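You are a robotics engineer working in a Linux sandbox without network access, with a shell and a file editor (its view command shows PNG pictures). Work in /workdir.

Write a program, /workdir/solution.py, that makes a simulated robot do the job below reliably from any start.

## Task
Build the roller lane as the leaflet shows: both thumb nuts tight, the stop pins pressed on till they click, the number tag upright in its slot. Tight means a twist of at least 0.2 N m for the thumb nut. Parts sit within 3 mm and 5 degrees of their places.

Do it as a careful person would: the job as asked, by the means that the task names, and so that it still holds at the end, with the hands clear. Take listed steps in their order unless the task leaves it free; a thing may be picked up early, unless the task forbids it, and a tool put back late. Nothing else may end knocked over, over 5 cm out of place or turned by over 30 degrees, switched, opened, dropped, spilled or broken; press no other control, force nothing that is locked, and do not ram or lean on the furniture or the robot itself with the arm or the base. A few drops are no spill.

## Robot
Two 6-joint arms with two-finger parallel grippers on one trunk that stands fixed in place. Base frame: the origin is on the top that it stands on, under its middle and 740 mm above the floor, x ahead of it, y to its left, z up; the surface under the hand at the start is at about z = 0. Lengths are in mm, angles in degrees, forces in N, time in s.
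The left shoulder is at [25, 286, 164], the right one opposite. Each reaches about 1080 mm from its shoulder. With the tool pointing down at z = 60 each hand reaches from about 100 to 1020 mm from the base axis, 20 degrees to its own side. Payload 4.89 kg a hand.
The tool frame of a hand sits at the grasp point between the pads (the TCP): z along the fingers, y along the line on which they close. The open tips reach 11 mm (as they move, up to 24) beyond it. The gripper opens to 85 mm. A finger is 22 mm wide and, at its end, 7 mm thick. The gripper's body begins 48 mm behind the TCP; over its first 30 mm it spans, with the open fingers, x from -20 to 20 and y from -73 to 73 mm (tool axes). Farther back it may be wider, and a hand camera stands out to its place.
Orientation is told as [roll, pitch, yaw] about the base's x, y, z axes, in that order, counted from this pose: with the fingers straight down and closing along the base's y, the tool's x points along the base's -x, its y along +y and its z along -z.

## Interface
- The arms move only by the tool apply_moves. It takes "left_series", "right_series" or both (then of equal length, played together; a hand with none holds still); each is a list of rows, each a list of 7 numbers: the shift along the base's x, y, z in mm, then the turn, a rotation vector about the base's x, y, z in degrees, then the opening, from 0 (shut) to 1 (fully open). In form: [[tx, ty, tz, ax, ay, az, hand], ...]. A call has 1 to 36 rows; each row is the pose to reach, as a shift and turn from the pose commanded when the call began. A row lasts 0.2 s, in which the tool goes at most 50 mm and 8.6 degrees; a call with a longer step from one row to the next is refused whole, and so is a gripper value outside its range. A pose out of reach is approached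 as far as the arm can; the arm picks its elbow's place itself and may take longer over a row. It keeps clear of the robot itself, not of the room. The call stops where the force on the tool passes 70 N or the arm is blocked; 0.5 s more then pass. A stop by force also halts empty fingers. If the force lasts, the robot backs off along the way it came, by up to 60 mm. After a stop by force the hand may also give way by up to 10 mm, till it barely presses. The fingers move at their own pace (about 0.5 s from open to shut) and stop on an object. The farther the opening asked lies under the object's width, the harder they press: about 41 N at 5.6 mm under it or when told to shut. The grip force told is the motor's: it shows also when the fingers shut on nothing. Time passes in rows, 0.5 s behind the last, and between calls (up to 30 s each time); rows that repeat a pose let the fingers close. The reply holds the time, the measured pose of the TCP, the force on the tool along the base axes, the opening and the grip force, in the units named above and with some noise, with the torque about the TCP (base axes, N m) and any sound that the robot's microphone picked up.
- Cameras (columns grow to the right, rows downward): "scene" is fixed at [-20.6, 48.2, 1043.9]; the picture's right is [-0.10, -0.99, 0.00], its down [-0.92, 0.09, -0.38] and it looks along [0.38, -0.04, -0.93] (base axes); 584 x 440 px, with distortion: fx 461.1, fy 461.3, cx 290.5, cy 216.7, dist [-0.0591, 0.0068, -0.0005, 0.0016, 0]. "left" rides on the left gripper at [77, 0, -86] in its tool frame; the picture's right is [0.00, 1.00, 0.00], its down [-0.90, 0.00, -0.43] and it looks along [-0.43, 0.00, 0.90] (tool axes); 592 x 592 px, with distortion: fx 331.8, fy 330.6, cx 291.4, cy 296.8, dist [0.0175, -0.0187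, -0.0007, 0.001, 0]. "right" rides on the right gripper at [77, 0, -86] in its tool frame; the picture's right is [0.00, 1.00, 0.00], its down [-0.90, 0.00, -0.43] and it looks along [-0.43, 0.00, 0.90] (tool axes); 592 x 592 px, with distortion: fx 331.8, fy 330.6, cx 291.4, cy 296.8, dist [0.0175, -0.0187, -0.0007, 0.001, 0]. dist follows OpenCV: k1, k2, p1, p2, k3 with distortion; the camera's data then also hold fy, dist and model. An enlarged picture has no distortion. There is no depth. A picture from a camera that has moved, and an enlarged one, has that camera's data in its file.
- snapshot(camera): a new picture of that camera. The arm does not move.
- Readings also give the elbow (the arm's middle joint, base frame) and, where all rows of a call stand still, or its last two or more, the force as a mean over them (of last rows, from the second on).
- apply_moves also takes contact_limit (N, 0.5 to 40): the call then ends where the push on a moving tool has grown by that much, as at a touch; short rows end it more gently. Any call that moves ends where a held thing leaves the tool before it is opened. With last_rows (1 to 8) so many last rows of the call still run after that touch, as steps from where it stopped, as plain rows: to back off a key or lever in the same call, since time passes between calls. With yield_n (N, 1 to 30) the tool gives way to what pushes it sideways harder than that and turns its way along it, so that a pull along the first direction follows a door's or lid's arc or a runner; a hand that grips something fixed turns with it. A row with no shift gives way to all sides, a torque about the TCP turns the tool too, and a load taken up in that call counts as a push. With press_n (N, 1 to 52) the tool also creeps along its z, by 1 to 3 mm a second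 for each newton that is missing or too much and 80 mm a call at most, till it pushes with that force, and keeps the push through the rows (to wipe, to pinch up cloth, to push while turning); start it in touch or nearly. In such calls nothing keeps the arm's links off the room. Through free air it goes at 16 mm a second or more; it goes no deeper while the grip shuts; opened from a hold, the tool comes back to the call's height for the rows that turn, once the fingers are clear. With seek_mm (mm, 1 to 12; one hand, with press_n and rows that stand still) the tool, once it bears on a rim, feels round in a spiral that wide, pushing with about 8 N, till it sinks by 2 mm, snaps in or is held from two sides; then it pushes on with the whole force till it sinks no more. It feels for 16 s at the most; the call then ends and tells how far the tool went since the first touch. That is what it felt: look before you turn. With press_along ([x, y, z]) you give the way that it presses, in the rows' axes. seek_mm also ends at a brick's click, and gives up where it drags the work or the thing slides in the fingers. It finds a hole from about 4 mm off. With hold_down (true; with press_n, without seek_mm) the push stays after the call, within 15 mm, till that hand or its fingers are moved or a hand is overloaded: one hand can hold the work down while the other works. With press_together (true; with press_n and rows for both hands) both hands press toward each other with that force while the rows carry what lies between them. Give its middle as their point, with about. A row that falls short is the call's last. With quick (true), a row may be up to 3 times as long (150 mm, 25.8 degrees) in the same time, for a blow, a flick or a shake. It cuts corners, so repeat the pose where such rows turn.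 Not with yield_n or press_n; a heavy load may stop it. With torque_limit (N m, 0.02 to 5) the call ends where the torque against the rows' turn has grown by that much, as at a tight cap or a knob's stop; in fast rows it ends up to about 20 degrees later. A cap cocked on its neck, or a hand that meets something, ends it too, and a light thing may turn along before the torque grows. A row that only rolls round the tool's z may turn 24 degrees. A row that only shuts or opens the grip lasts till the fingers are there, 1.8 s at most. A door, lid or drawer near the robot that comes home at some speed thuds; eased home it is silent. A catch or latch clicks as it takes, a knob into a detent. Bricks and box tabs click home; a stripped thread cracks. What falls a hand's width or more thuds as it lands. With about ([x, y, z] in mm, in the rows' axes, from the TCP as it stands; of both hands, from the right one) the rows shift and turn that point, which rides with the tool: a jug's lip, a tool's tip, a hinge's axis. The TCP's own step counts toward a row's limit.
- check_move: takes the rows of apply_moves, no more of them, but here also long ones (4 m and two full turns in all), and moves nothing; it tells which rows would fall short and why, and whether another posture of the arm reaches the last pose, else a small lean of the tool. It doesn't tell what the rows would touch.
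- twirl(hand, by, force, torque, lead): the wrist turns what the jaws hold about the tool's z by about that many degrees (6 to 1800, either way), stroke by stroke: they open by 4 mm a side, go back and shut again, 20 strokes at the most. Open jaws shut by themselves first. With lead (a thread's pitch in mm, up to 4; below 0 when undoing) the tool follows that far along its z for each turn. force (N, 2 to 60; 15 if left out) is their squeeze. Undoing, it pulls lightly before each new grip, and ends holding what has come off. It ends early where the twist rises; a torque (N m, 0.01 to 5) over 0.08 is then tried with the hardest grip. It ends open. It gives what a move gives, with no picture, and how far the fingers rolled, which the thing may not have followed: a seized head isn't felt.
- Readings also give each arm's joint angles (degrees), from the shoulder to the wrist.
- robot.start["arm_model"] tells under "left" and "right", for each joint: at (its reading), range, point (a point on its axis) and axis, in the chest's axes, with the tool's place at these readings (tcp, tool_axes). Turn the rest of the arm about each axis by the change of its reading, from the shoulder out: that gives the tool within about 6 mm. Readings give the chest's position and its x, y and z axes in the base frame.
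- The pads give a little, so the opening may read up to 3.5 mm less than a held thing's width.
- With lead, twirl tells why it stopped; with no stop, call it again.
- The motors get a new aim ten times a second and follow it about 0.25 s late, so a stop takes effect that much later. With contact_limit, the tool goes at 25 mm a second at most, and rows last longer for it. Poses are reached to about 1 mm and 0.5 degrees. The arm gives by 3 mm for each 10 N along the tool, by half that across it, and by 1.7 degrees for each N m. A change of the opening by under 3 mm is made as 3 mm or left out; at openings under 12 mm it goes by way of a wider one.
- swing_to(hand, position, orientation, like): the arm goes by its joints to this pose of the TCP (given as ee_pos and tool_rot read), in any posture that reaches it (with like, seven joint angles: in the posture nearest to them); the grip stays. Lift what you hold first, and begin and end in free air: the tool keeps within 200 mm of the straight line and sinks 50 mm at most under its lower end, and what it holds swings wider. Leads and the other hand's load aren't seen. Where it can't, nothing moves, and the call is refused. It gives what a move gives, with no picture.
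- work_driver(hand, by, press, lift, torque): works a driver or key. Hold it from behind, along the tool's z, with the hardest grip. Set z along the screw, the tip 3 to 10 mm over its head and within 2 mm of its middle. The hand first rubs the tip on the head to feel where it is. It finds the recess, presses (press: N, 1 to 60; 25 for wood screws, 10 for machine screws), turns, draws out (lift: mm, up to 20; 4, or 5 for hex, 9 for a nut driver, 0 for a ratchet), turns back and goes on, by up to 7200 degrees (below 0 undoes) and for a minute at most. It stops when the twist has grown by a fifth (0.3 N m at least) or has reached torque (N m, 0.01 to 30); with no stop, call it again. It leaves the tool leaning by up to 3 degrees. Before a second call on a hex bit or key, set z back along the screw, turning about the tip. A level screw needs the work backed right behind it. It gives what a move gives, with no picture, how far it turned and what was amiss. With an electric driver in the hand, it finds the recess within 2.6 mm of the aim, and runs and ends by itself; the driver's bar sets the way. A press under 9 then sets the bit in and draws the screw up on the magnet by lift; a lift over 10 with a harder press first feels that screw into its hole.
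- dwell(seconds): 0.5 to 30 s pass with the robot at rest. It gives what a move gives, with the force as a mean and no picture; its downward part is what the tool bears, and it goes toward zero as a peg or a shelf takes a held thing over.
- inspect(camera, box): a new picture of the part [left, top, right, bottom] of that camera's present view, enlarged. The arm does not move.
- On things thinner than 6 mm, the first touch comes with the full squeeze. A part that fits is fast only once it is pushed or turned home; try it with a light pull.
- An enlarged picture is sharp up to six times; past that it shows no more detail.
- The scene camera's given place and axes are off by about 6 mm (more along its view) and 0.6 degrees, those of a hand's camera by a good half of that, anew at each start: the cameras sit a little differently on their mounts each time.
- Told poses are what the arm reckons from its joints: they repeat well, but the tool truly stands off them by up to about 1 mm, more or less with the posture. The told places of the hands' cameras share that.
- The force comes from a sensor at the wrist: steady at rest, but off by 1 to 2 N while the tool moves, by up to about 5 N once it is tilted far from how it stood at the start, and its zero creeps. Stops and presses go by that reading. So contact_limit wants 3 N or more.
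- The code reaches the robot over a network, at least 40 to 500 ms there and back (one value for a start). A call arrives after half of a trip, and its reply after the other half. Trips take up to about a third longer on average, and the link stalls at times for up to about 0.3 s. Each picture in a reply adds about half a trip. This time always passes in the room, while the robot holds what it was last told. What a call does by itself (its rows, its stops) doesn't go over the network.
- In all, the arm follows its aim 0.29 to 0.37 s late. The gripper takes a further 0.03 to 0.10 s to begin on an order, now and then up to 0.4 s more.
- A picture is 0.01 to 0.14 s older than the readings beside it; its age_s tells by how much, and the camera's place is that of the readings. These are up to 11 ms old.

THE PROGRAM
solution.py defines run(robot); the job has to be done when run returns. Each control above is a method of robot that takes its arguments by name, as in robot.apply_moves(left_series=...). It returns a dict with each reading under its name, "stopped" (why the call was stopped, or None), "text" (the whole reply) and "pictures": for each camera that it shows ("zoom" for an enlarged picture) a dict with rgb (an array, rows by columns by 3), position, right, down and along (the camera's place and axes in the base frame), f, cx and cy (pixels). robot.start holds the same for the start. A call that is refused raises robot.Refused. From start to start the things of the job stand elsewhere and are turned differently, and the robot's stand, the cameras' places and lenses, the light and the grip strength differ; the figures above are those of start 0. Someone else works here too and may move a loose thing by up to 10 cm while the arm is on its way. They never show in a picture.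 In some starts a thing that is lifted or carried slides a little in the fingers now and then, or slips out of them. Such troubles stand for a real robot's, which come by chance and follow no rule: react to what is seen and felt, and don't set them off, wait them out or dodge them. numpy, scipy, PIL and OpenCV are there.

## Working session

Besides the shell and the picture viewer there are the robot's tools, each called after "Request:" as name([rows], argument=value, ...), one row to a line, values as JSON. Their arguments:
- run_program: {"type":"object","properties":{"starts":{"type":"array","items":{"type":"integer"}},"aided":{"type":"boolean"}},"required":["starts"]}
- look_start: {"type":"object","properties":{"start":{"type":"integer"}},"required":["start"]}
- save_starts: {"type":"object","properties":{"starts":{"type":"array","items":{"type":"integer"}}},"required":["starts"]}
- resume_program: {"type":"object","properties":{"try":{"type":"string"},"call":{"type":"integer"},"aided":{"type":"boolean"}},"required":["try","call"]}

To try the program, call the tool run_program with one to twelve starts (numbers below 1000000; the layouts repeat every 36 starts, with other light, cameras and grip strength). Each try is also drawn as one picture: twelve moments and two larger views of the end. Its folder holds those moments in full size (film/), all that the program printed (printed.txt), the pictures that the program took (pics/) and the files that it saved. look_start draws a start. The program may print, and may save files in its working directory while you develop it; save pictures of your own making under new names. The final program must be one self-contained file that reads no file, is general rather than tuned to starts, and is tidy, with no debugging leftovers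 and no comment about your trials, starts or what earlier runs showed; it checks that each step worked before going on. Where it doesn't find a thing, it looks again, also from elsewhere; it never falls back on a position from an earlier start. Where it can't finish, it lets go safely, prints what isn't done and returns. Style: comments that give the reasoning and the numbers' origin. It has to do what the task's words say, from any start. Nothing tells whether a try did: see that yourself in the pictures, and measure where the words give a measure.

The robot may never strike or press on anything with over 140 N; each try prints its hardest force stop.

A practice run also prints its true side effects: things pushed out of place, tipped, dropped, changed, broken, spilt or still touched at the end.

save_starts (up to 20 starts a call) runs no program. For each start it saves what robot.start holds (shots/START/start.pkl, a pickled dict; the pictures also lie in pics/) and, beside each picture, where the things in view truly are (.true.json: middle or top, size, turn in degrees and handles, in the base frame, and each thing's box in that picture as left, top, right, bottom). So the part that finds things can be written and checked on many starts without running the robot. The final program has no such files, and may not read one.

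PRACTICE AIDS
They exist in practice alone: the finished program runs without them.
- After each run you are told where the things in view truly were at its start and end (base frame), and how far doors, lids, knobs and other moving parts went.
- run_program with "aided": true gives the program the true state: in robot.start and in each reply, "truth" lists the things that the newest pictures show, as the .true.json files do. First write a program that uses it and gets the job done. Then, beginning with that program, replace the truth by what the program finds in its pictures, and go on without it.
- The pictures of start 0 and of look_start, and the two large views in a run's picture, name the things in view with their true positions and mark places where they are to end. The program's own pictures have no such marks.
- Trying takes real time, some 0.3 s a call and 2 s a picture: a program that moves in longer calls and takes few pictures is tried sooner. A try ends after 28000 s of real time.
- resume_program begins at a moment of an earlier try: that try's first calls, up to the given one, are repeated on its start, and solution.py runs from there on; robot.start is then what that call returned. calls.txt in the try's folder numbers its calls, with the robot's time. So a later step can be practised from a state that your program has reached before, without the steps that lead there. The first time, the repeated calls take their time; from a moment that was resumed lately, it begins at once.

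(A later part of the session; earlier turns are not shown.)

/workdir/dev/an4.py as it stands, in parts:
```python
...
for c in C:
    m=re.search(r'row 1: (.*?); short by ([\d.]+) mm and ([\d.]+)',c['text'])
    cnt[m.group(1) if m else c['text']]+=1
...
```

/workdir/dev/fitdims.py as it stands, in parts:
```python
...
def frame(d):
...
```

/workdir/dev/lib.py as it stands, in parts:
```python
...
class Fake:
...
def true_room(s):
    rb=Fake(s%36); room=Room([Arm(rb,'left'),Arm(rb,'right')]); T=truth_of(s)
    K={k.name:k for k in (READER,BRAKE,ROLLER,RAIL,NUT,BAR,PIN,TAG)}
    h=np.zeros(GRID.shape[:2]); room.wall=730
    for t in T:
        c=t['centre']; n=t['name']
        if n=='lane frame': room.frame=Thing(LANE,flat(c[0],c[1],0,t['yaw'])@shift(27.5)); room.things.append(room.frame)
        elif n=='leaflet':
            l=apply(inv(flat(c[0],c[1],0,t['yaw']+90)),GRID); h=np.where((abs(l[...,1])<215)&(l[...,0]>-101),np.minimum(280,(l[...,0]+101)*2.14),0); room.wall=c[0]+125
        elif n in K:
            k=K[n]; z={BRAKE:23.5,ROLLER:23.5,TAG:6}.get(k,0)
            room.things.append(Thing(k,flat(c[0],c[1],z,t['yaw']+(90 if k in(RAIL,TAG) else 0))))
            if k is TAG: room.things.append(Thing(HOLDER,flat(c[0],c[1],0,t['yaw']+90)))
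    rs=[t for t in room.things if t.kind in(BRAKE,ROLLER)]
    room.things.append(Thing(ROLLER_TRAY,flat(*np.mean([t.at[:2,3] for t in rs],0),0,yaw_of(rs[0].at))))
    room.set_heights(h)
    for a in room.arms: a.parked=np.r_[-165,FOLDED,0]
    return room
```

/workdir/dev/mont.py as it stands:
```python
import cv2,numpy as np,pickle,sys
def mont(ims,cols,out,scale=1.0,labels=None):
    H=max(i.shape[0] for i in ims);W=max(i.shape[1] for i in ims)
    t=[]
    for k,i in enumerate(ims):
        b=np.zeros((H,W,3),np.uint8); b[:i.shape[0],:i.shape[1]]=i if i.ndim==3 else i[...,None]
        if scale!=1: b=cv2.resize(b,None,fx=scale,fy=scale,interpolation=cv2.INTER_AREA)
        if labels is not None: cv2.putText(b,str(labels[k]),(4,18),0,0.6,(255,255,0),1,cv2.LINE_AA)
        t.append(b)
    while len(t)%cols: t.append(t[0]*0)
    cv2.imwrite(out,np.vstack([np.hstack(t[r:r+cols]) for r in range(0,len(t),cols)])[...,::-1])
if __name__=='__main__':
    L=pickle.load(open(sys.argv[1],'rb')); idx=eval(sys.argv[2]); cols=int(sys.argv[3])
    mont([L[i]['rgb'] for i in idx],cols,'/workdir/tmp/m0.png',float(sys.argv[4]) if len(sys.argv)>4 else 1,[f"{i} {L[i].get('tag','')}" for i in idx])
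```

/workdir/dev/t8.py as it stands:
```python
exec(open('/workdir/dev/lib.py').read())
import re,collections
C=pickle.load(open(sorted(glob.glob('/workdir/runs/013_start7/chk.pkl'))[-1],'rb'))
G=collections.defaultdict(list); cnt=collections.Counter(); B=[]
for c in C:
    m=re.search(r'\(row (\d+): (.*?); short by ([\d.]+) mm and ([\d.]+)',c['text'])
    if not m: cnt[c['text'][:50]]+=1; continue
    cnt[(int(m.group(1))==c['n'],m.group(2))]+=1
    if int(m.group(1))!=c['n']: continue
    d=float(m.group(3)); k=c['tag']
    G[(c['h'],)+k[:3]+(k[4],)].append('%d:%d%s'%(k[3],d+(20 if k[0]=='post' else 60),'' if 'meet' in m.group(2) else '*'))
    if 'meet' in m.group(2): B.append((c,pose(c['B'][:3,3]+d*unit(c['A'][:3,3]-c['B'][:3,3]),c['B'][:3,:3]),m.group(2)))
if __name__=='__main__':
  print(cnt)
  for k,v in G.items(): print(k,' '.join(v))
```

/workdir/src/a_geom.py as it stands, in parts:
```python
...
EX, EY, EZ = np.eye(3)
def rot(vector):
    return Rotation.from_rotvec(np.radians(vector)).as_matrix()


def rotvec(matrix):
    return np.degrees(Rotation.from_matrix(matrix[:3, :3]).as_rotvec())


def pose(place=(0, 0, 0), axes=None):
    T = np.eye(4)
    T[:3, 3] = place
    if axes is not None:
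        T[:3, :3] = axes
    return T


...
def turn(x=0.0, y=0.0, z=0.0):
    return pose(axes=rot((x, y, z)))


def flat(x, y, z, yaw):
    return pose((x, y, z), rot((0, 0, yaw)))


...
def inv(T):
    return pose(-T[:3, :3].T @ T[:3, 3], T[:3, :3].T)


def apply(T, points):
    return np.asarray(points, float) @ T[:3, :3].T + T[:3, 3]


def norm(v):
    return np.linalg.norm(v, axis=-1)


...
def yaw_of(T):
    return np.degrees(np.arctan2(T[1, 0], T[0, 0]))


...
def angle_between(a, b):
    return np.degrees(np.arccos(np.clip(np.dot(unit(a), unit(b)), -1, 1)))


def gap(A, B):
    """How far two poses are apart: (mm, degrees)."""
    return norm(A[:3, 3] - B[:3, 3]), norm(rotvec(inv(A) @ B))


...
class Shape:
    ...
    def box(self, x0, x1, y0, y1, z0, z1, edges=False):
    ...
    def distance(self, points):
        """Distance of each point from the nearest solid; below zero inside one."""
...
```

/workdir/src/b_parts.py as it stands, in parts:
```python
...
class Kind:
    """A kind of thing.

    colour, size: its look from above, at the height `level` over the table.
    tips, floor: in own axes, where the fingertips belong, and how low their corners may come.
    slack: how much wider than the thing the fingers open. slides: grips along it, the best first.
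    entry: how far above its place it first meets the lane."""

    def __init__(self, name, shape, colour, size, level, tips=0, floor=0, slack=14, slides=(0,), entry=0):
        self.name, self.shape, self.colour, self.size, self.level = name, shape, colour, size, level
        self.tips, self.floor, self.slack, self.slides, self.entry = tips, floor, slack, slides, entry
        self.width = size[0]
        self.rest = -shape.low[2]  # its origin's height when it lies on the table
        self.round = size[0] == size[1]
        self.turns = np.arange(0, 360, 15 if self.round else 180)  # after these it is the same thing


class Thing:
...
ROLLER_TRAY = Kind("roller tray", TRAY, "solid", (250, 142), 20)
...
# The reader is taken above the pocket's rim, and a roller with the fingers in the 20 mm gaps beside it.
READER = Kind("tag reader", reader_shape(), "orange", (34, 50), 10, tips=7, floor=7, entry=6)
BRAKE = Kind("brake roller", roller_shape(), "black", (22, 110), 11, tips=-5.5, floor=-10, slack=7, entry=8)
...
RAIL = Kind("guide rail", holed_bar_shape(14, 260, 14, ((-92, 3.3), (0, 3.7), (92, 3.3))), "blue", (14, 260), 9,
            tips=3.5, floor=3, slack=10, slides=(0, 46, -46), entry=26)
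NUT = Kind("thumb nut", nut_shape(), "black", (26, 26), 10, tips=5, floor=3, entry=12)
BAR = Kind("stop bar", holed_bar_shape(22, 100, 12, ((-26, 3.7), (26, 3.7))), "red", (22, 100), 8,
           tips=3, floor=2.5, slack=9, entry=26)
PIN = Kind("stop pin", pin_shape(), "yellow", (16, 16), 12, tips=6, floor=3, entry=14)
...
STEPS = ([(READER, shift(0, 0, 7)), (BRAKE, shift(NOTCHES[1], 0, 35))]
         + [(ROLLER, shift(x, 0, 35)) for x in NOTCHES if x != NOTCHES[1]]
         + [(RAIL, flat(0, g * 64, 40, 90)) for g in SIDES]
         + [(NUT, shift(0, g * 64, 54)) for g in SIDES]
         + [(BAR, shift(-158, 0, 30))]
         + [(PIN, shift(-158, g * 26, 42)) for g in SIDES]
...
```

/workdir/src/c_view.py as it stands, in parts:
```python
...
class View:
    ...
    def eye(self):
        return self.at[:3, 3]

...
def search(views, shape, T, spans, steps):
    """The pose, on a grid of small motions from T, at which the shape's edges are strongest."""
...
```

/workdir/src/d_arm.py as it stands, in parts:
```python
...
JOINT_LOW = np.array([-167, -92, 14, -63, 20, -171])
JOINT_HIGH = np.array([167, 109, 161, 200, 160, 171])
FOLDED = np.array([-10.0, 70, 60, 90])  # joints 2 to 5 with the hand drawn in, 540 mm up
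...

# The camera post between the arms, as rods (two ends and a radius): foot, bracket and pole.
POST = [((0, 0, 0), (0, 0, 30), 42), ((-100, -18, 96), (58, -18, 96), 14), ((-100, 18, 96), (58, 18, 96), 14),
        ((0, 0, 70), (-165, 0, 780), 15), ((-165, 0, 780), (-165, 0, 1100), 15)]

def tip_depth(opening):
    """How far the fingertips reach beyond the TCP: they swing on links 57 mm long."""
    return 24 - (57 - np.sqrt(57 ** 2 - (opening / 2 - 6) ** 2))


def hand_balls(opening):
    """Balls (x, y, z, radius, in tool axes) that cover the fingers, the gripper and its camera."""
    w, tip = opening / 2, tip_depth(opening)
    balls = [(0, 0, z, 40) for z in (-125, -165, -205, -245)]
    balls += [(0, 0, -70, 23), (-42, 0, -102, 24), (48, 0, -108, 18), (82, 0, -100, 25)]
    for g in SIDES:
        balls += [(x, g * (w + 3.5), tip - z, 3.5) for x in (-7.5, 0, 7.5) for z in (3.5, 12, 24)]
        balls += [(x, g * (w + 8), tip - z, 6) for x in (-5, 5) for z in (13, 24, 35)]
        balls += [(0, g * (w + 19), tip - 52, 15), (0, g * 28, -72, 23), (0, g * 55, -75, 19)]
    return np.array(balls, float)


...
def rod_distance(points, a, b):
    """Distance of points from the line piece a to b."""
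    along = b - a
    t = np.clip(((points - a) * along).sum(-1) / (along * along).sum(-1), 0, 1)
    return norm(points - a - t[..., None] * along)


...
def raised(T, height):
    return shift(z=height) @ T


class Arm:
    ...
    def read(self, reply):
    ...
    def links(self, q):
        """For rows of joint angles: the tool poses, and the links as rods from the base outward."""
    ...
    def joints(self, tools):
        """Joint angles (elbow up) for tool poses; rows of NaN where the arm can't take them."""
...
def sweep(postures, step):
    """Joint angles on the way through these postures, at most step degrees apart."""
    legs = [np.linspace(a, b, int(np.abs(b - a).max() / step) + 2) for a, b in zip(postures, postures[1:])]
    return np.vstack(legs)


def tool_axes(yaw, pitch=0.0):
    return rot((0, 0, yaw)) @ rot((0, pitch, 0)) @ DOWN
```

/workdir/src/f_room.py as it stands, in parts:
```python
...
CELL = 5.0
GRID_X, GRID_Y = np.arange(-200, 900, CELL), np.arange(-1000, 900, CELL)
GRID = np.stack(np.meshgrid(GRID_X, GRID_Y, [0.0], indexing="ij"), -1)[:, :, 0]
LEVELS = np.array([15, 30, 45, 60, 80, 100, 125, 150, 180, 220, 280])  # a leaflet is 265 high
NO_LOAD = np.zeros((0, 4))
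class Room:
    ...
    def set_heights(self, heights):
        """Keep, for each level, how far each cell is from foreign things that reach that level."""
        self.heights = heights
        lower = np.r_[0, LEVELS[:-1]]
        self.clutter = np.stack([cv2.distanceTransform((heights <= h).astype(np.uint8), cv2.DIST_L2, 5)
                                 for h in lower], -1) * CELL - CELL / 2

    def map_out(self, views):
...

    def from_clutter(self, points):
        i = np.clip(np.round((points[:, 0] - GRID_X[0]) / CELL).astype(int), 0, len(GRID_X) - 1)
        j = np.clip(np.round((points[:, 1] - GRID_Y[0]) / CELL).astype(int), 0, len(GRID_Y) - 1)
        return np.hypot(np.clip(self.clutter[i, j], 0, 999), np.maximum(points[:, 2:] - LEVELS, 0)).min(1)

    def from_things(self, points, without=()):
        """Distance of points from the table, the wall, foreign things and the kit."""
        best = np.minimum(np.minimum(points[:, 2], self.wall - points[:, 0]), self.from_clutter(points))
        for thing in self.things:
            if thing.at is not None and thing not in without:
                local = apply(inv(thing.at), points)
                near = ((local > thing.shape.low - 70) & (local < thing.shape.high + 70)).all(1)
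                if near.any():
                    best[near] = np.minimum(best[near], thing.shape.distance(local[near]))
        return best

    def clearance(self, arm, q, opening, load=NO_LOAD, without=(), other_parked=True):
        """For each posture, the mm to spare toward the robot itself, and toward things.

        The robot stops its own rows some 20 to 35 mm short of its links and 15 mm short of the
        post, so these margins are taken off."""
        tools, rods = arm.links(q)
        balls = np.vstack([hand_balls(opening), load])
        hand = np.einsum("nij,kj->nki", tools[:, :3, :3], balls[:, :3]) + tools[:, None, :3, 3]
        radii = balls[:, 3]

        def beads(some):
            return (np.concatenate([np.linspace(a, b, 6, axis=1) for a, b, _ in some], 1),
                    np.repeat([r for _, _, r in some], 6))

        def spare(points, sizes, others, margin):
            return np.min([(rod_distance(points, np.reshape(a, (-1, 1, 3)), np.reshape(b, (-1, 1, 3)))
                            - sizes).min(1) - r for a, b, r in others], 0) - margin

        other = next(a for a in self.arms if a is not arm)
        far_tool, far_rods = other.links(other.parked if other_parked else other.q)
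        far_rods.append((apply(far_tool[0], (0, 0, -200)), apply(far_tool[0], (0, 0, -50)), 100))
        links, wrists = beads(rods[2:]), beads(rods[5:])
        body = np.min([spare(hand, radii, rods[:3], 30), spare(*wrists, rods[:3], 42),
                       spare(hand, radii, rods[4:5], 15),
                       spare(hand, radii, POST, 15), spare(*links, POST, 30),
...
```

```bash
cd /workdir; cat > dev/t9.py <<'E'
__name__='x'
exec(open('/workdir/dev/t8.py').read())
rb=Fake(7); A={h:Arm(rb,h) for h in('left','right')}
S=[(c['h'],T,c['op'],c['other'],why,c['tag']) for c,T,why in B]
for c in pickle.load(open('/workdir/runs/008_start0/chk.pkl','rb')):
    m=re.search(r'row 1: (.*?); short by ([\d.]+) mm and ([\d.]+)',c['text'])
    if not m or 'meet' not in m.group(1): continue
    f=1-float(m.group(2))/np.linalg.norm(c['p']-c['p0'])
    S.append((c['h'],pose(c['p0']+f*(c['p']-c['p0']),rot(f*rotvec(c['Q']@c['Q0'].T))@c['Q0']),c['op']*85,c['other'],m.group(1),None))
G=collections.defaultdict(list)
names=['base','house','upper','elbow','fore','w1','w2','hand']
def grp(b):
    x,y,z,r=b
    return 'cam' if x>40 else 'box' if x<-30 else 'body' if r>=40 else 'palm' if r==23 else 'link' if r>=15 else 'fin'
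PO=[POST[0]]+POST[-2:]
for h,T,op,oq,why,tag in S:
    a=A[h]; o=A['left' if h=='right' else 'right']; q=a.joints(T)
    if np.isnan(q).any(): continue
    tools,rods=a.links(q); b=hand_balls(op); H=apply(T,b[:,:3]); ft,fr=o.links(oq); fr.append((apply(ft[0],(0,0,-200)),apply(ft[0],(0,0,-50)),70))
    P=np.vstack([H]+[np.linspace(x[0],y[0],10) for x,y,_ in rods[1:]]); R=np.r_[b[:,3],np.repeat([r for _,_,r in rods[1:]],10)]; N=[grp(x) for x in b]+list(np.repeat(names[1:7],10))
    d={}
    def add(O,on,ok,M):
        for (x,y,r),n in zip(O,on):
            e=rod_distance(P,np.ravel(x).astype(float),np.ravel(y).astype(float))-R-r; e[[k not in ok for k in N]]=999; d[(N[e.argmin()],n)]=e.min()-M
    hand='cam box body palm link fin'.split()
    if 'other' in why: add(fr,['o'+n for n in names],hand+names,0)
    else: add(rods[:3],names,hand+['w1','w2'],0); add(PO,['foot','pole','top'],hand+names,-15)
    k=min(d,key=d.get); G[k].append(round(d[k]-(15 if k[1] in('foot','pole','top') else 0)))
    if d[k]>60: print('odd',h,T[:3,3].round(),q.round(),k,round(d[k]))
for k in sorted(G,key=lambda k:k[::-1]): v=np.array(G[k]); print(k,len(v),np.percentile(v,[0,25,50,75,100]).round())
E
python3 dev/t9.py
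```

```text
odd left [ 177. -347.   82.] [[ 71.  45.  67. 111.  90. -19.]] (np.str_('elbow'), 'pole') 84
odd left [ 177. -347.   82.] [[ 71.  45.  67. 111.  90. 161.]] (np.str_('elbow'), 'pole') 84
odd left [ 111. -295.   82.] [[ 75.  37.  80. 117.  90. -90.]] (np.str_('elbow'), 'pole') 103
odd left [ 111. -295.   82.] [[ 75.  37.  80. 117.  90.  90.]] (np.str_('elbow'), 'pole') 103
odd left [ 209. -420.   28.] [[ 67.  51.  73. 144.  75. -36.]] (np.str_('elbow'), 'pole') 94
odd left [ 209. -420.   28.] [[ 67.  51.  73. 144.  75. 144.]] (np.str_('elbow'), 'pole') 94
odd left [ 143. -337.   28.] [[  66.   46.   75.  117.   65. -100.]] (np.str_('elbow'), 'pole') 105
odd left [ 148. -332.   28.] [[ 68.  40.  94. 155.  75. -34.]] (np.str_('elbow'), 'pole') 107
odd left [ 173. -308.   28.] [[ 71.  43.  79. 122.  90.  -4.]] (np.str_('elbow'), 'pole') 91
odd left [ 175. -305.   28.] [[ 71.  43.  79. 122.  90.  26.]] (np.str_('elbow'), 'pole') 92
odd left [ 173. -308.   28.] [[68. 55. 54. 85. 81. 21.]] (np.str_('elbow'), 'pole') 84
odd left [ 175. -305.   28.] [[ 74.  40.  95. 158. 102.  27.]] (np.str_('elbow'), 'pole') 91
odd left [ 168. -313.   28.] [[ 71.  43.  78. 121.  90.  56.]] (np.str_('elbow'), 'pole') 88
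odd left [ 195. -285.   28.] [[ 77.  44.  80. 123. 115.  92.]] (np.str_('elbow'), 'pole') 69
odd right [200. 369.  28.] [[ 70.  51.  63. 114.  90. 145.]] (np.str_('elbow'), 'pole') 73
odd right [241. 354.  28.] [[ 74.  49.  76. 138. 111.  56.]] (np.str_('elbow'), 'pole') 64
odd right [203. 368.  28.] [[ 70.  51.  63. 114.  90.  25.]] (np.str_('elbow'), 'pole') 74
odd right [202. 368.  28.] [[ 70.  51.  63. 114.  90.  -5.]] (np.str_('elbow'), 'pole') 74
odd right [204. 368.  28.] [[ 69.  45.  86. 156.  88.  -5.]] (np.str_('elbow'), 'pole') 91
odd right [200. 369.  28.] [[ 70.  51.  63. 114.  90. -35.]] (np.str_('elbow'), 'pole') 73
odd right [168. 381.  28.] [[ 66.  48.  76. 133.  67. -67.]] (np.str_('elbow'), 'pole') 102
odd right [169. 231.  28.] [[ 76.  42.  80. 109. 111. 124.]] (np.str_('elbow'), 'pole') 79
odd right [133. 294.  28.] [[ 73.  41.  83. 123.  90.  88.]] (np.str_('elbow'), 'pole') 90
odd right [142. 279.  28.] [[ 72.  39.  86. 125.  90.  57.]] (np.str_('elbow'), 'pole') 99
odd right [138. 286.  28.] [[ 66.  45.  74. 102.  71.  48.]] (np.str_('elbow'), 'pole') 105
odd right [143. 276.  28.] [[ 80.  39.  93. 144. 112.  63.]] (np.str_('elbow'), 'pole') 87
odd right [141. 280.  28.] [[ 72.  39.  85. 125.  90.  27.]] (np.str_('elbow'), 'pole') 99
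odd right [128. 302.  28.] [[ 74.  42.  81. 123.  90.  -1.]] (np.str_('elbow'), 'pole') 85
odd right [143. 277.  28.] [[73. 52. 59. 85. 91. -2.]] (np.str_('elbow'), 'pole') 60
odd right [123. 312.  28.] [[ 75.  39.  99. 163.  90.  -0.]] (np.str_('elbow'), 'pole') 96
odd right [118. 320.  28.] [[ 68.  40.  91. 142.  67. -65.]] (np.str_('elbow'), 'pole') 110
odd right [133. 294.  28.] [[ 73.  41.  83. 123.  90. -92.]] (np.str_('elbow'), 'pole') 90
odd left [ 146. -330.   85.] [[ 71.  36.  89. 141.  84. -50.]] (np.str_('elbow'), 'pole') 114
odd left [ 167. -316.   54.] [[ 71.  42.  76. 118.  90.  15.]] (np.str_('elbow'), 'pole') 92
odd left [ 130. -305.   79.] [[ 75.  35.  87. 133.  93.  76.]] (np.str_('elbow'), 'pole') 111
odd left [ 131. -307.   95.] [[ 74.  34.  88. 133.  90.  12.]] (np.str_('elbow'), 'pole') 120
odd left [ 118. -298.   76.] [[ 74.  34.  92. 139.  89.  28.]] (np.str_('elbow'), 'pole') 120
odd right [ 19. 285.  44.] [[ 82.  35.  98. 148.  89.  82.]] (np.str_('w2'), 'pole') 81
odd right [ 84. 280.  52.] [[ 77.  37.  85. 122.  90.  37.]] (np.str_('elbow'), 'pole') 101
odd right [138. 314.  96.] [[ 75.  35.  87. 135.  95.  -2.]] (np.str_('elbow'), 'pole') 113
odd right [150. 328.  89.] [[ 68.  42.  71. 108.  75. -38.]] (np.str_('elbow'), 'pole') 104
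odd right [191. 413.  56.] [[ 69.  58.  45.  99.  80. -46.]] (np.str_('elbow'), 'pole') 72
odd right [128. 322.  97.] [[ 71.  37.  80. 122.  81. -94.]] (np.str_('elbow'), 'pole') 110
odd right [126. 301.  56.] [[  70.   38.   83.  122.   78. -108.]] (np.str_('elbow'), 'pole') 109
odd right [174. 348.  57.] [[ 72.  46.  68. 114.  90. -24.]] (np.str_('elbow'), 'pole') 79
odd right [114. 303.  86.] [[ 75.  38.  78. 116.  90. -80.]] (np.str_('elbow'), 'pole') 99
odd right [143. 319.  60.] [[  73.   42.   75.  117.   90. -106.]] (np.str_('elbow'), 'pole') 87
('fin', 'base') 5 [33. 33. 33. 35. 35.]
(np.str_('w1'), 'base') 17 [37. 39. 39. 42. 43.]
('fin', 'foot') 49 [ 2.  8. 10. 15. 18.]
('box', 'house') 6 [26. 27. 28. 29. 38.]
('cam', 'house') 80 [ 1. 13. 16. 20. 37.]
('fin', 'house') 3 [19. 22. 24. 27. 30.]
('link', 'house') 61 [19. 24. 26. 29. 36.]
('body', 'obase') 2 [16. 18. 20. 23. 25.]
('box', 'obase') 66 [ 1.  7. 10. 14. 23.]
('cam', 'obase') 36 [ 2.  7.  9. 12. 24.]
('link', 'obase') 73 [ 4. 11. 14. 16. 24.]
(np.str_('w2'), 'obase') 2 [-1.  1.  2.  4.  6.]
('box', 'ohouse') 6 [ 0.  8. 16. 18. 25.]
('cam', 'ohouse') 1 [18. 18. 18. 18. 18.]
('link', 'ohouse') 14 [ 3. 11. 15. 17. 23.]
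('box', 'oupper') 7 [19. 23. 24. 26. 27.]
('link', 'oupper') 3 [29. 30. 30. 30. 30.]
(np.str_('w2'), 'oupper') 39 [-4.  4. 14. 20. 32.]
('body', 'pole') 2 [9. 9. 9. 9. 9.]
('box', 'pole') 12 [-2.  3.  6.  8. 10.]
('cam', 'pole') 50 [-9. -1.  1.  3.  9.]
(np.str_('elbow'), 'pole') 55 [-35.  58.  75.  88. 105.]
('fin', 'pole') 5 [11. 12. 13. 17. 23.]
('link', 'pole') 56 [ 2.  4.  8. 12. 18.]
(np.str_('w2'), 'pole') 21 [ 7.  8.  8. 10. 66.]
```

```bash
cd /workdir; python3 - <<'E'
p='/workdir/src/f_room.py'; s=open(p).read()
s=s.replace("LEVELS = np.array([15, 30, 45, 60, 80, 100, 125, 150, 180, 220, 280])","LEVELS = np.r_[30:130:10, 150, 175, 200, 240, 280]")
s=s.replace('''        self.clutter = np.stack([cv2.distanceTransform((heights <= h).astype(np.uint8), cv2.DIST_L2, 5)
                                 for h in lower], -1) * CELL - CELL / 2
''','''        cells = [cv2.distanceTransform((heights <= h).astype(np.uint8), cv2.DIST_L2, 5) for h in lower]
        self.clutter = np.clip(np.stack(cells, -1) - 0.5, 0, 200) * CELL
''')
a=s.index('    def from_clutter(')
s=s[:a]+'''    def from_clutter(self, points):
        """Distance of points from the wall and from foreign things."""
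        i = np.clip(np.round((points[:, 0] - GRID_X[0]) / CELL).astype(int), 0, len(GRID_X) - 1)
        j = np.clip(np.round((points[:, 1] - GRID_Y[0]) / CELL).astype(int), 0, len(GRID_Y) - 1)
        over = np.maximum(points[:, 2:] - LEVELS, 0).astype(np.float32)
        return np.minimum(np.sqrt((self.clutter[i, j] ** 2 + over ** 2).min(1)), self.wall - points[:, 0])

    def from_things(self, points, without=()):
        """Distance of points from the table, the post's bracket and the kit."""
        best = points[:, 2].copy()
        low = np.flatnonzero(best < 200)
        solids = [(BRACKET, np.eye(4))] + [(t.shape, t.at) for t in self.things if t.at is not None and t not in without]
        for shape, T in solids:
            local = apply(inv(T), points[low])
            near = ((local > shape.low - 65) & (local < shape.high + 65)).all(1)
            if near.any():
                best[low[near]] = np.minimum(best[low[near]], shape.distance(local[near]))
        return best

    def clearance(self, arm, q, opening, load=NO_LOAD, without=(), other_parked=True):
        """For each posture, the mm to spare toward the robot itself, the kit, and foreign things.

        The robot ends its rows up to 30 mm short of the arm's own links (42 for the wrist), 25 mm
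        short of the other arm and 15 mm short of the post, so these margins are taken off."""
        tools, rods = arm.links(q)
        balls = np.vstack([hand_balls(opening), load])
        hand = np.einsum("nij,kj->nki", tools[:, :3, :3], balls[:, :3]) + tools[:, None, :3, 3]

        def beads(some):
            return (np.concatenate([np.linspace(a, b, 6, axis=1) for a, b, _ in some], 1),
                    np.repeat([r for _, _, r in some], 6))

        def spare(points, sizes, others, margin):
            return np.min([(rod_distance(points, np.reshape(a, (-1, 1, 3)), np.reshape(b, (-1, 1, 3)))
                            - sizes).min(1) - r for a, b, r in others], 0) - margin

        other = next(a for a in self.arms if a is not arm)
        far_tool, far_rods = other.links(other.parked if other_parked else other.q)
        far_rods.append((apply(far_tool[0], (0, 0, -200)), apply(far_tool[0], (0, 0, -50)), 100))
        links, wrists, held = beads(rods[2:]), beads(rods[5:]), (hand, balls[:, 3])
        body = np.min([spare(*held, rods[:3], 30), spare(*wrists, rods[:3], 42), spare(*held, rods[4:5], 15),
                       spare(*held, POST, 15), spare(*links, POST, 25),
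                       spare(*held, far_rods, 25), spare(*links, far_rods, 30)], 0)
        points, sizes = np.concatenate([hand, wrists[0]], 1), np.r_[balls[:, 3], wrists[1]]
        distances = self.from_things(points.reshape(-1, 3), without), self.from_clutter(points.reshape(-1, 3))
        return np.stack([body] + [(d.reshape(len(q), -1) - sizes).min(1) for d in distances], -1)

    def route(self, arm, goal, opening, load=NO_LOAD, without=()):
        """Postures that lead to the goal posture through free air, or None."""
        def spare(q):
            return self.clearance(arm, q, opening, load, without, other_parked=False)

        ends = np.array([arm.q, goal])
        at_ends = spare(ends)

        def free(way):
            for step in (12, 2):
                q = sweep([arm.q, *way], step)
                # These margins cover the corners that the arm cuts. Ends that are nearer to something
                # have to be left at once: by 1 mm more for each degree on the way.
                apart = np.abs(q[:, None] - ends).max(-1)[..., None]
                if (spare(q) < np.minimum((8, 25, 25), (at_ends - 3 + apart * (0.3, 1, 1)).min(1))).any():
                    return False
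            return True

        def ways():
            yield [goal]
            tools = arm.links(ends)[0]
            for height in (40, 100, 180, 260, 340):
                top = min(tools[:, 2, 3]) + height
                lifted = arm.joints([raised(T, max(top - T[2, 3], 0)) for T in tools])
                lifted = [q for q in lifted if not np.isnan(q).any()]
                yield [*lifted, goal]
                # Turning the hand before, or after, the way across keeps a long load off the post.
                yield from ([*lifted[:1], np.r_[np.mean(ends[:, :5], 0), q[5]], *lifted[1:], goal] for q in ends)
            folded = [np.r_[q[0], FOLDED, q[5]] for q in ends]
            yield from ([folded[0], goal], [folded[1], goal], [*folded, goal])
            random = np.random.default_rng(0)
            for _ in range(300):
                via = np.linspace(*ends, 4)[1:3] + random.normal(0, (20, 15, 20, 20, 15, 30)) - (0, 10, 10, 20, 0, 0)
                yield [*np.clip(via, JOINT_LOW, JOINT_HIGH), goal]

        return next((way for way in ways() if free(way)), None)
'''
s=s.replace("d.reshape(len(q), -1)","d.reshape(len(tools), -1)")
open(p,'w').write(s)

p='/workdir/src/d_arm.py'; s=open(p).read()
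a=s.index('# The camera post'); b=s.index('def tip_depth')
s=s[:a]+'''# The camera post between the arms, as rods (two ends and a radius): its foot and its pole. The
# bracket on it counts as a thing in the room, since the robot doesn't keep clear of it by itself.
POST = [((0, 0, 0), (0, 0, 30), 42), ((0, 0, 70), (-165, 0, 780), 15), ((-165, 0, 780), (-165, 0, 1100), 15)]
BRACKET = Shape(1)
BRACKET.box(-125, 71, -33, 33, 84, 110)


'''+s[b:]
s=s.replace("(0, g * 55, -75, 19)","(0, g * (47 + w / 6), -75, 19)")
open(p,'w').write(s)

p='/workdir/src/b_parts.py'; s=open(p).read()
s=s.replace('''    slack: how much wider than the thing the fingers open. slides: grips along it, the best first.
    entry: how far above its place it first meets the lane."""

    def __init__(self, name, shape, colour, size, level, tips=0, floor=0, slack=14, slides=(0,), entry=0):
        self.name, self.shape, self.colour, self.size, self.level = name, shape, colour, size, level
        self.tips, self.floor, self.slack, self.slides, self.entry = tips, floor, slack, slides, entry
        self.width = size[0]
''','''    slack: how much wider than the thing the fingers open.
    others: second-best grips, each as (turned by, shifted along it by, raised by).
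    entry: how far above its place it first meets the lane."""

    def __init__(self, name, shape, colour, size, level, tips=0, floor=0, slack=14, others=(), entry=0):
        self.name, self.shape, self.colour, self.size, self.level = name, shape, colour, size, level
        self.tips, self.floor, self.slack, self.others, self.entry = tips, floor, slack, others, entry
''')
s=s.replace('tips=7, floor=7, entry=6)','tips=7, floor=7, others=[(90, 0, 0)], entry=6)')
s=s.replace('slides=(0, 46, -46), entry=26)','others=[(0, 0, 4), (0, 46, 0), (0, -46, 0), (0, 46, 4), (0, -46, 4)], entry=26)')
s=s.replace('slack=9, entry=26)','slack=9, others=[(0, 36, 0), (0, -36, 0)], entry=26)')
open(p,'w').write(s)
E
cat > src/g_plan.py <<'E'
# ----------------------------------------------------------------------------------------------
# Choosing an arm and a grip.
# ----------------------------------------------------------------------------------------------

TILTS = (0, 10, -10, 20, -20, 30, -30, 40, -40)  # about the closing line, to reach beside the robot's own links
CRUISE = 80.0  # a carried thing's underside passes 14 mm over the studs, the highest part of the kit
# Least clearance toward the robot, the kit and foreign things. The first and last may be below
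# zero, since the robot's margins are mostly smaller than allowed for and the map errs to safety.
LEAST = np.array([-15, 0, -10])


class Grip:
    """A way to hold a kind of thing; `tool` is the tool's pose in the thing's own axes."""

    def __init__(self, kind, tilt=0, spin=0, slide=0, rise=0):
        self.kind = kind
        self.width = kind.size[1 if spin else 0]
        self.opening = self.width + kind.slack
        self.cost = abs(tilt) / 10 + abs(slide) / 30 + rise / 4 + spin / 45
        axes = tool_axes(90 + spin, tilt)
        height = max(kind.tips + rise, kind.floor + 11 * abs(np.sin(np.radians(tilt))))  # a finger is 22 mm wide
        self.tool = pose((0, slide, height) - tip_depth(self.width) * axes[:, 2], axes)

    def load(self):
        """Balls in tool axes along the held thing."""
        low, high = self.kind.shape.low, self.kind.shape.high
        radius = min((high - low)[::2]) / 2
        ys = np.linspace(low[1] + radius, high[1] - radius, int((high[1] - low[1]) / 20) + 1)
        return np.c_[apply(inv(self.tool), [(0, y, low[2] + radius) for y in ys]), np.full(len(ys), radius)]


def grips(kind, tilts=TILTS):
    every = [Grip(kind, tilt, *way) for tilt in tilts for way in [(0, 0, 0), *kind.others]]
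    return sorted(every, key=lambda grip: grip.cost)


def lift_for(kind, at):
    return max(CRUISE + kind.rest - at[2, 3], 25)


@dataclass
class Plan:
    cost: float
    arm: Arm
    thing: Thing
    grip: Grip
    start: np.ndarray  # the thing's pose where it lies, turned as the grip needs it
    end: np.ndarray  # and where it is to go


class Planner:
    def __init__(self, room):
        self.room = room
        self.barred = []  # (arm, tool pose) that the robot has turned down

    def costs(self, arm, thing, places, grip, lift=True):
        """What it costs to come down on the thing at each of these poses; infinite if the hand can't."""
        heights = np.linspace(0, lift_for(thing.kind, places[0]), 4) if lift else (0, thing.kind.entry)
        q = arm.joints([raised(P @ grip.tool, h) for P in places for h in heights]).reshape(len(places), -1, 6)
        cost = np.full(len(places), np.inf)
        reached = np.ptp(q, axis=1).max(1) < 60
        for by, T in self.barred:
            if by is arm:
                reached &= [np.hypot(*gap(P @ grip.tool, T)) > 8 for P in places]
        if reached.any():
            spare = self.room.clearance(arm, q[reached].reshape(-1, 6), grip.opening, without=[thing])
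            spare = spare.reshape(-1, len(heights), 3).min(1)
            cramped = np.maximum((20, 6, 8) - spare, 0) @ (1 / 8, 1 / 2, 1 / 4) + abs(q[reached, 0, 5]) / 400
            cost[reached] = np.where((spare > LEAST).all(1), cramped, np.inf)
        return cost

    def best_turn(self, arm, thing, at, grip):
        places = [at @ turn(z=angle) for angle in thing.kind.turns]
        cost = self.costs(arm, thing, places, grip)
        return cost.min(), places[cost.argmin()]

    def direct(self, things, target, arms, tilts=TILTS, source=None):
        """The cheapest way to take one of the things to the target in one grip, or None.

        arms: {arm: what using it costs}."""
        best = None
        for grip in grips(things[0].kind, tilts):
            for arm, extra in arms.items():
                if best and best.cost <= grip.cost + extra:
                    continue
                second, end = self.best_turn(arm, things[0], target, grip)
                for thing in things if second < np.inf else ():
                    first, start = self.best_turn(arm, thing, thing.at if source is None else source, grip)
                    cost = first + second + grip.cost + extra
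                    if cost < (best.cost if best else np.inf):
                        best = Plan(cost, arm, thing, grip, start, end)
        return best

    def stroke(self, arm, nut, at):
        """The widest range of yaws (from, to) through which the upright hand can turn a nut there."""
        yaws = np.arange(-360, 361, 5)
        grip = Grip(NUT)
        places = [flat(*at[:3, 3], yaw) for yaw in yaws]
        free = np.isfinite(self.costs(arm, nut, places, grip, lift=False))
        wrist = arm.joints([P @ grip.tool for P in places])[:, 5]
        best, begin = (0, 0), 0
        for k in range(len(yaws)):
            if not free[k] or not abs(wrist[k] - wrist[k - 1]) < 10:
                begin = k + (not free[k])
            elif yaws[k] - yaws[begin] > best[1] - best[0]:
                best = yaws[begin], yaws[k]
        return best
E
python3 - <<'E'
p='/workdir/dev/lib.py'; s=open(p).read()
s=s.replace('''    room.things.append(Thing(ROLLER_TRAY,flat(*np.mean([t.at[:2,3] for t in rs],0),0,yaw_of(rs[0].at))))
''','''    if len(rs)==6: room.things.append(Thing(ROLLER_TRAY,flat(*np.mean([t.at[:2,3] for t in rs],0),0,yaw_of(rs[0].at))))
''')
open(p,'w').write(s)
E
cat > dev/t6.py <<'E'
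exec(open('/workdir/dev/lib.py').read())
for s in eval(sys.argv[1]):
    room=true_room(s); P=Planner(room); out=[]; t0=time.time(); last=room.arms[0]
    for kind,goal in STEPS:
        G=room.frame.at@goal; c=[t for t in room.things if t.kind is kind and not t.placed]
        if not c: out.append(kind.name.split()[-1][:3]+'?'); continue
        p=P.direct(c,G,{a:0 if a is last else 1.5 for a in room.arms},(0,) if kind is NUT else TILTS)
        ex=''
        if kind is NUT: ex='[%s]'%','.join(str(int(np.ptp(P.stroke(a,c[0],G)))) for a in room.arms)
        if p:
            th=p.thing; tilt=round(angle_between(p.grip.tool[:3,2],-EZ)); last=p.arm
            out.append(p.arm.name[0].upper()+(str(tilt) if tilt else '')+('s' if p.grip.cost>tilt/10+.1 else '')+('(%.0f)'%p.cost if p.cost>7 else '')+ex)
        else:
            th=c[0]; can=lambda at:''.join(a.name[0] for a in room.arms if any(P.best_turn(a,th,at,g)[0]<1e9 for g in grips(kind)))
            out.append('!%s:%s>%s'%(kind.name.split()[-1],can(th.at),can(G))+ex)
        th.at=G; th.placed=True
    print(s,' '.join(out).replace('[335,335]','').replace('[340,335]','').replace('[335,340]','').replace('[340,340]',''),'%.0fs'%(time.time()-t0),flush=True)
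E
python3 dev/t6.py "range(0,36,2)" > tmp/a.txt & python3 dev/t6.py "range(1,36,2)" > tmp/b.txt; wait; sort -n tmp/a.txt tmp/b.txt | grep -E '[!(\[]'
```

```text
2 L R R R R R10 R10 Ls Ls L[335,115] L L L L L 2s
4 L R10 R10 R10 R10 R10 R10 Rs L10s L L[275,0] L L L L 2s
5 L R R R R R R Rs Ls L L[335,30] L L L L 2s
8 L40s(8) L L L L L L Ls Ls L L L L R10 R 2s
11 L10 L L L L L L Ls Ls R[90,90] R L L R R 2s
16 L L10 L L L L R10 Rs Rs R[140,140] R R R R R 2s
19 L L L L L L R20 R10s Rs R[135,135] R Rs R R R 2s
32 L R10 R R10 R10 R20 R10 Ls Ls L[230,0] L L L L L 2s
```

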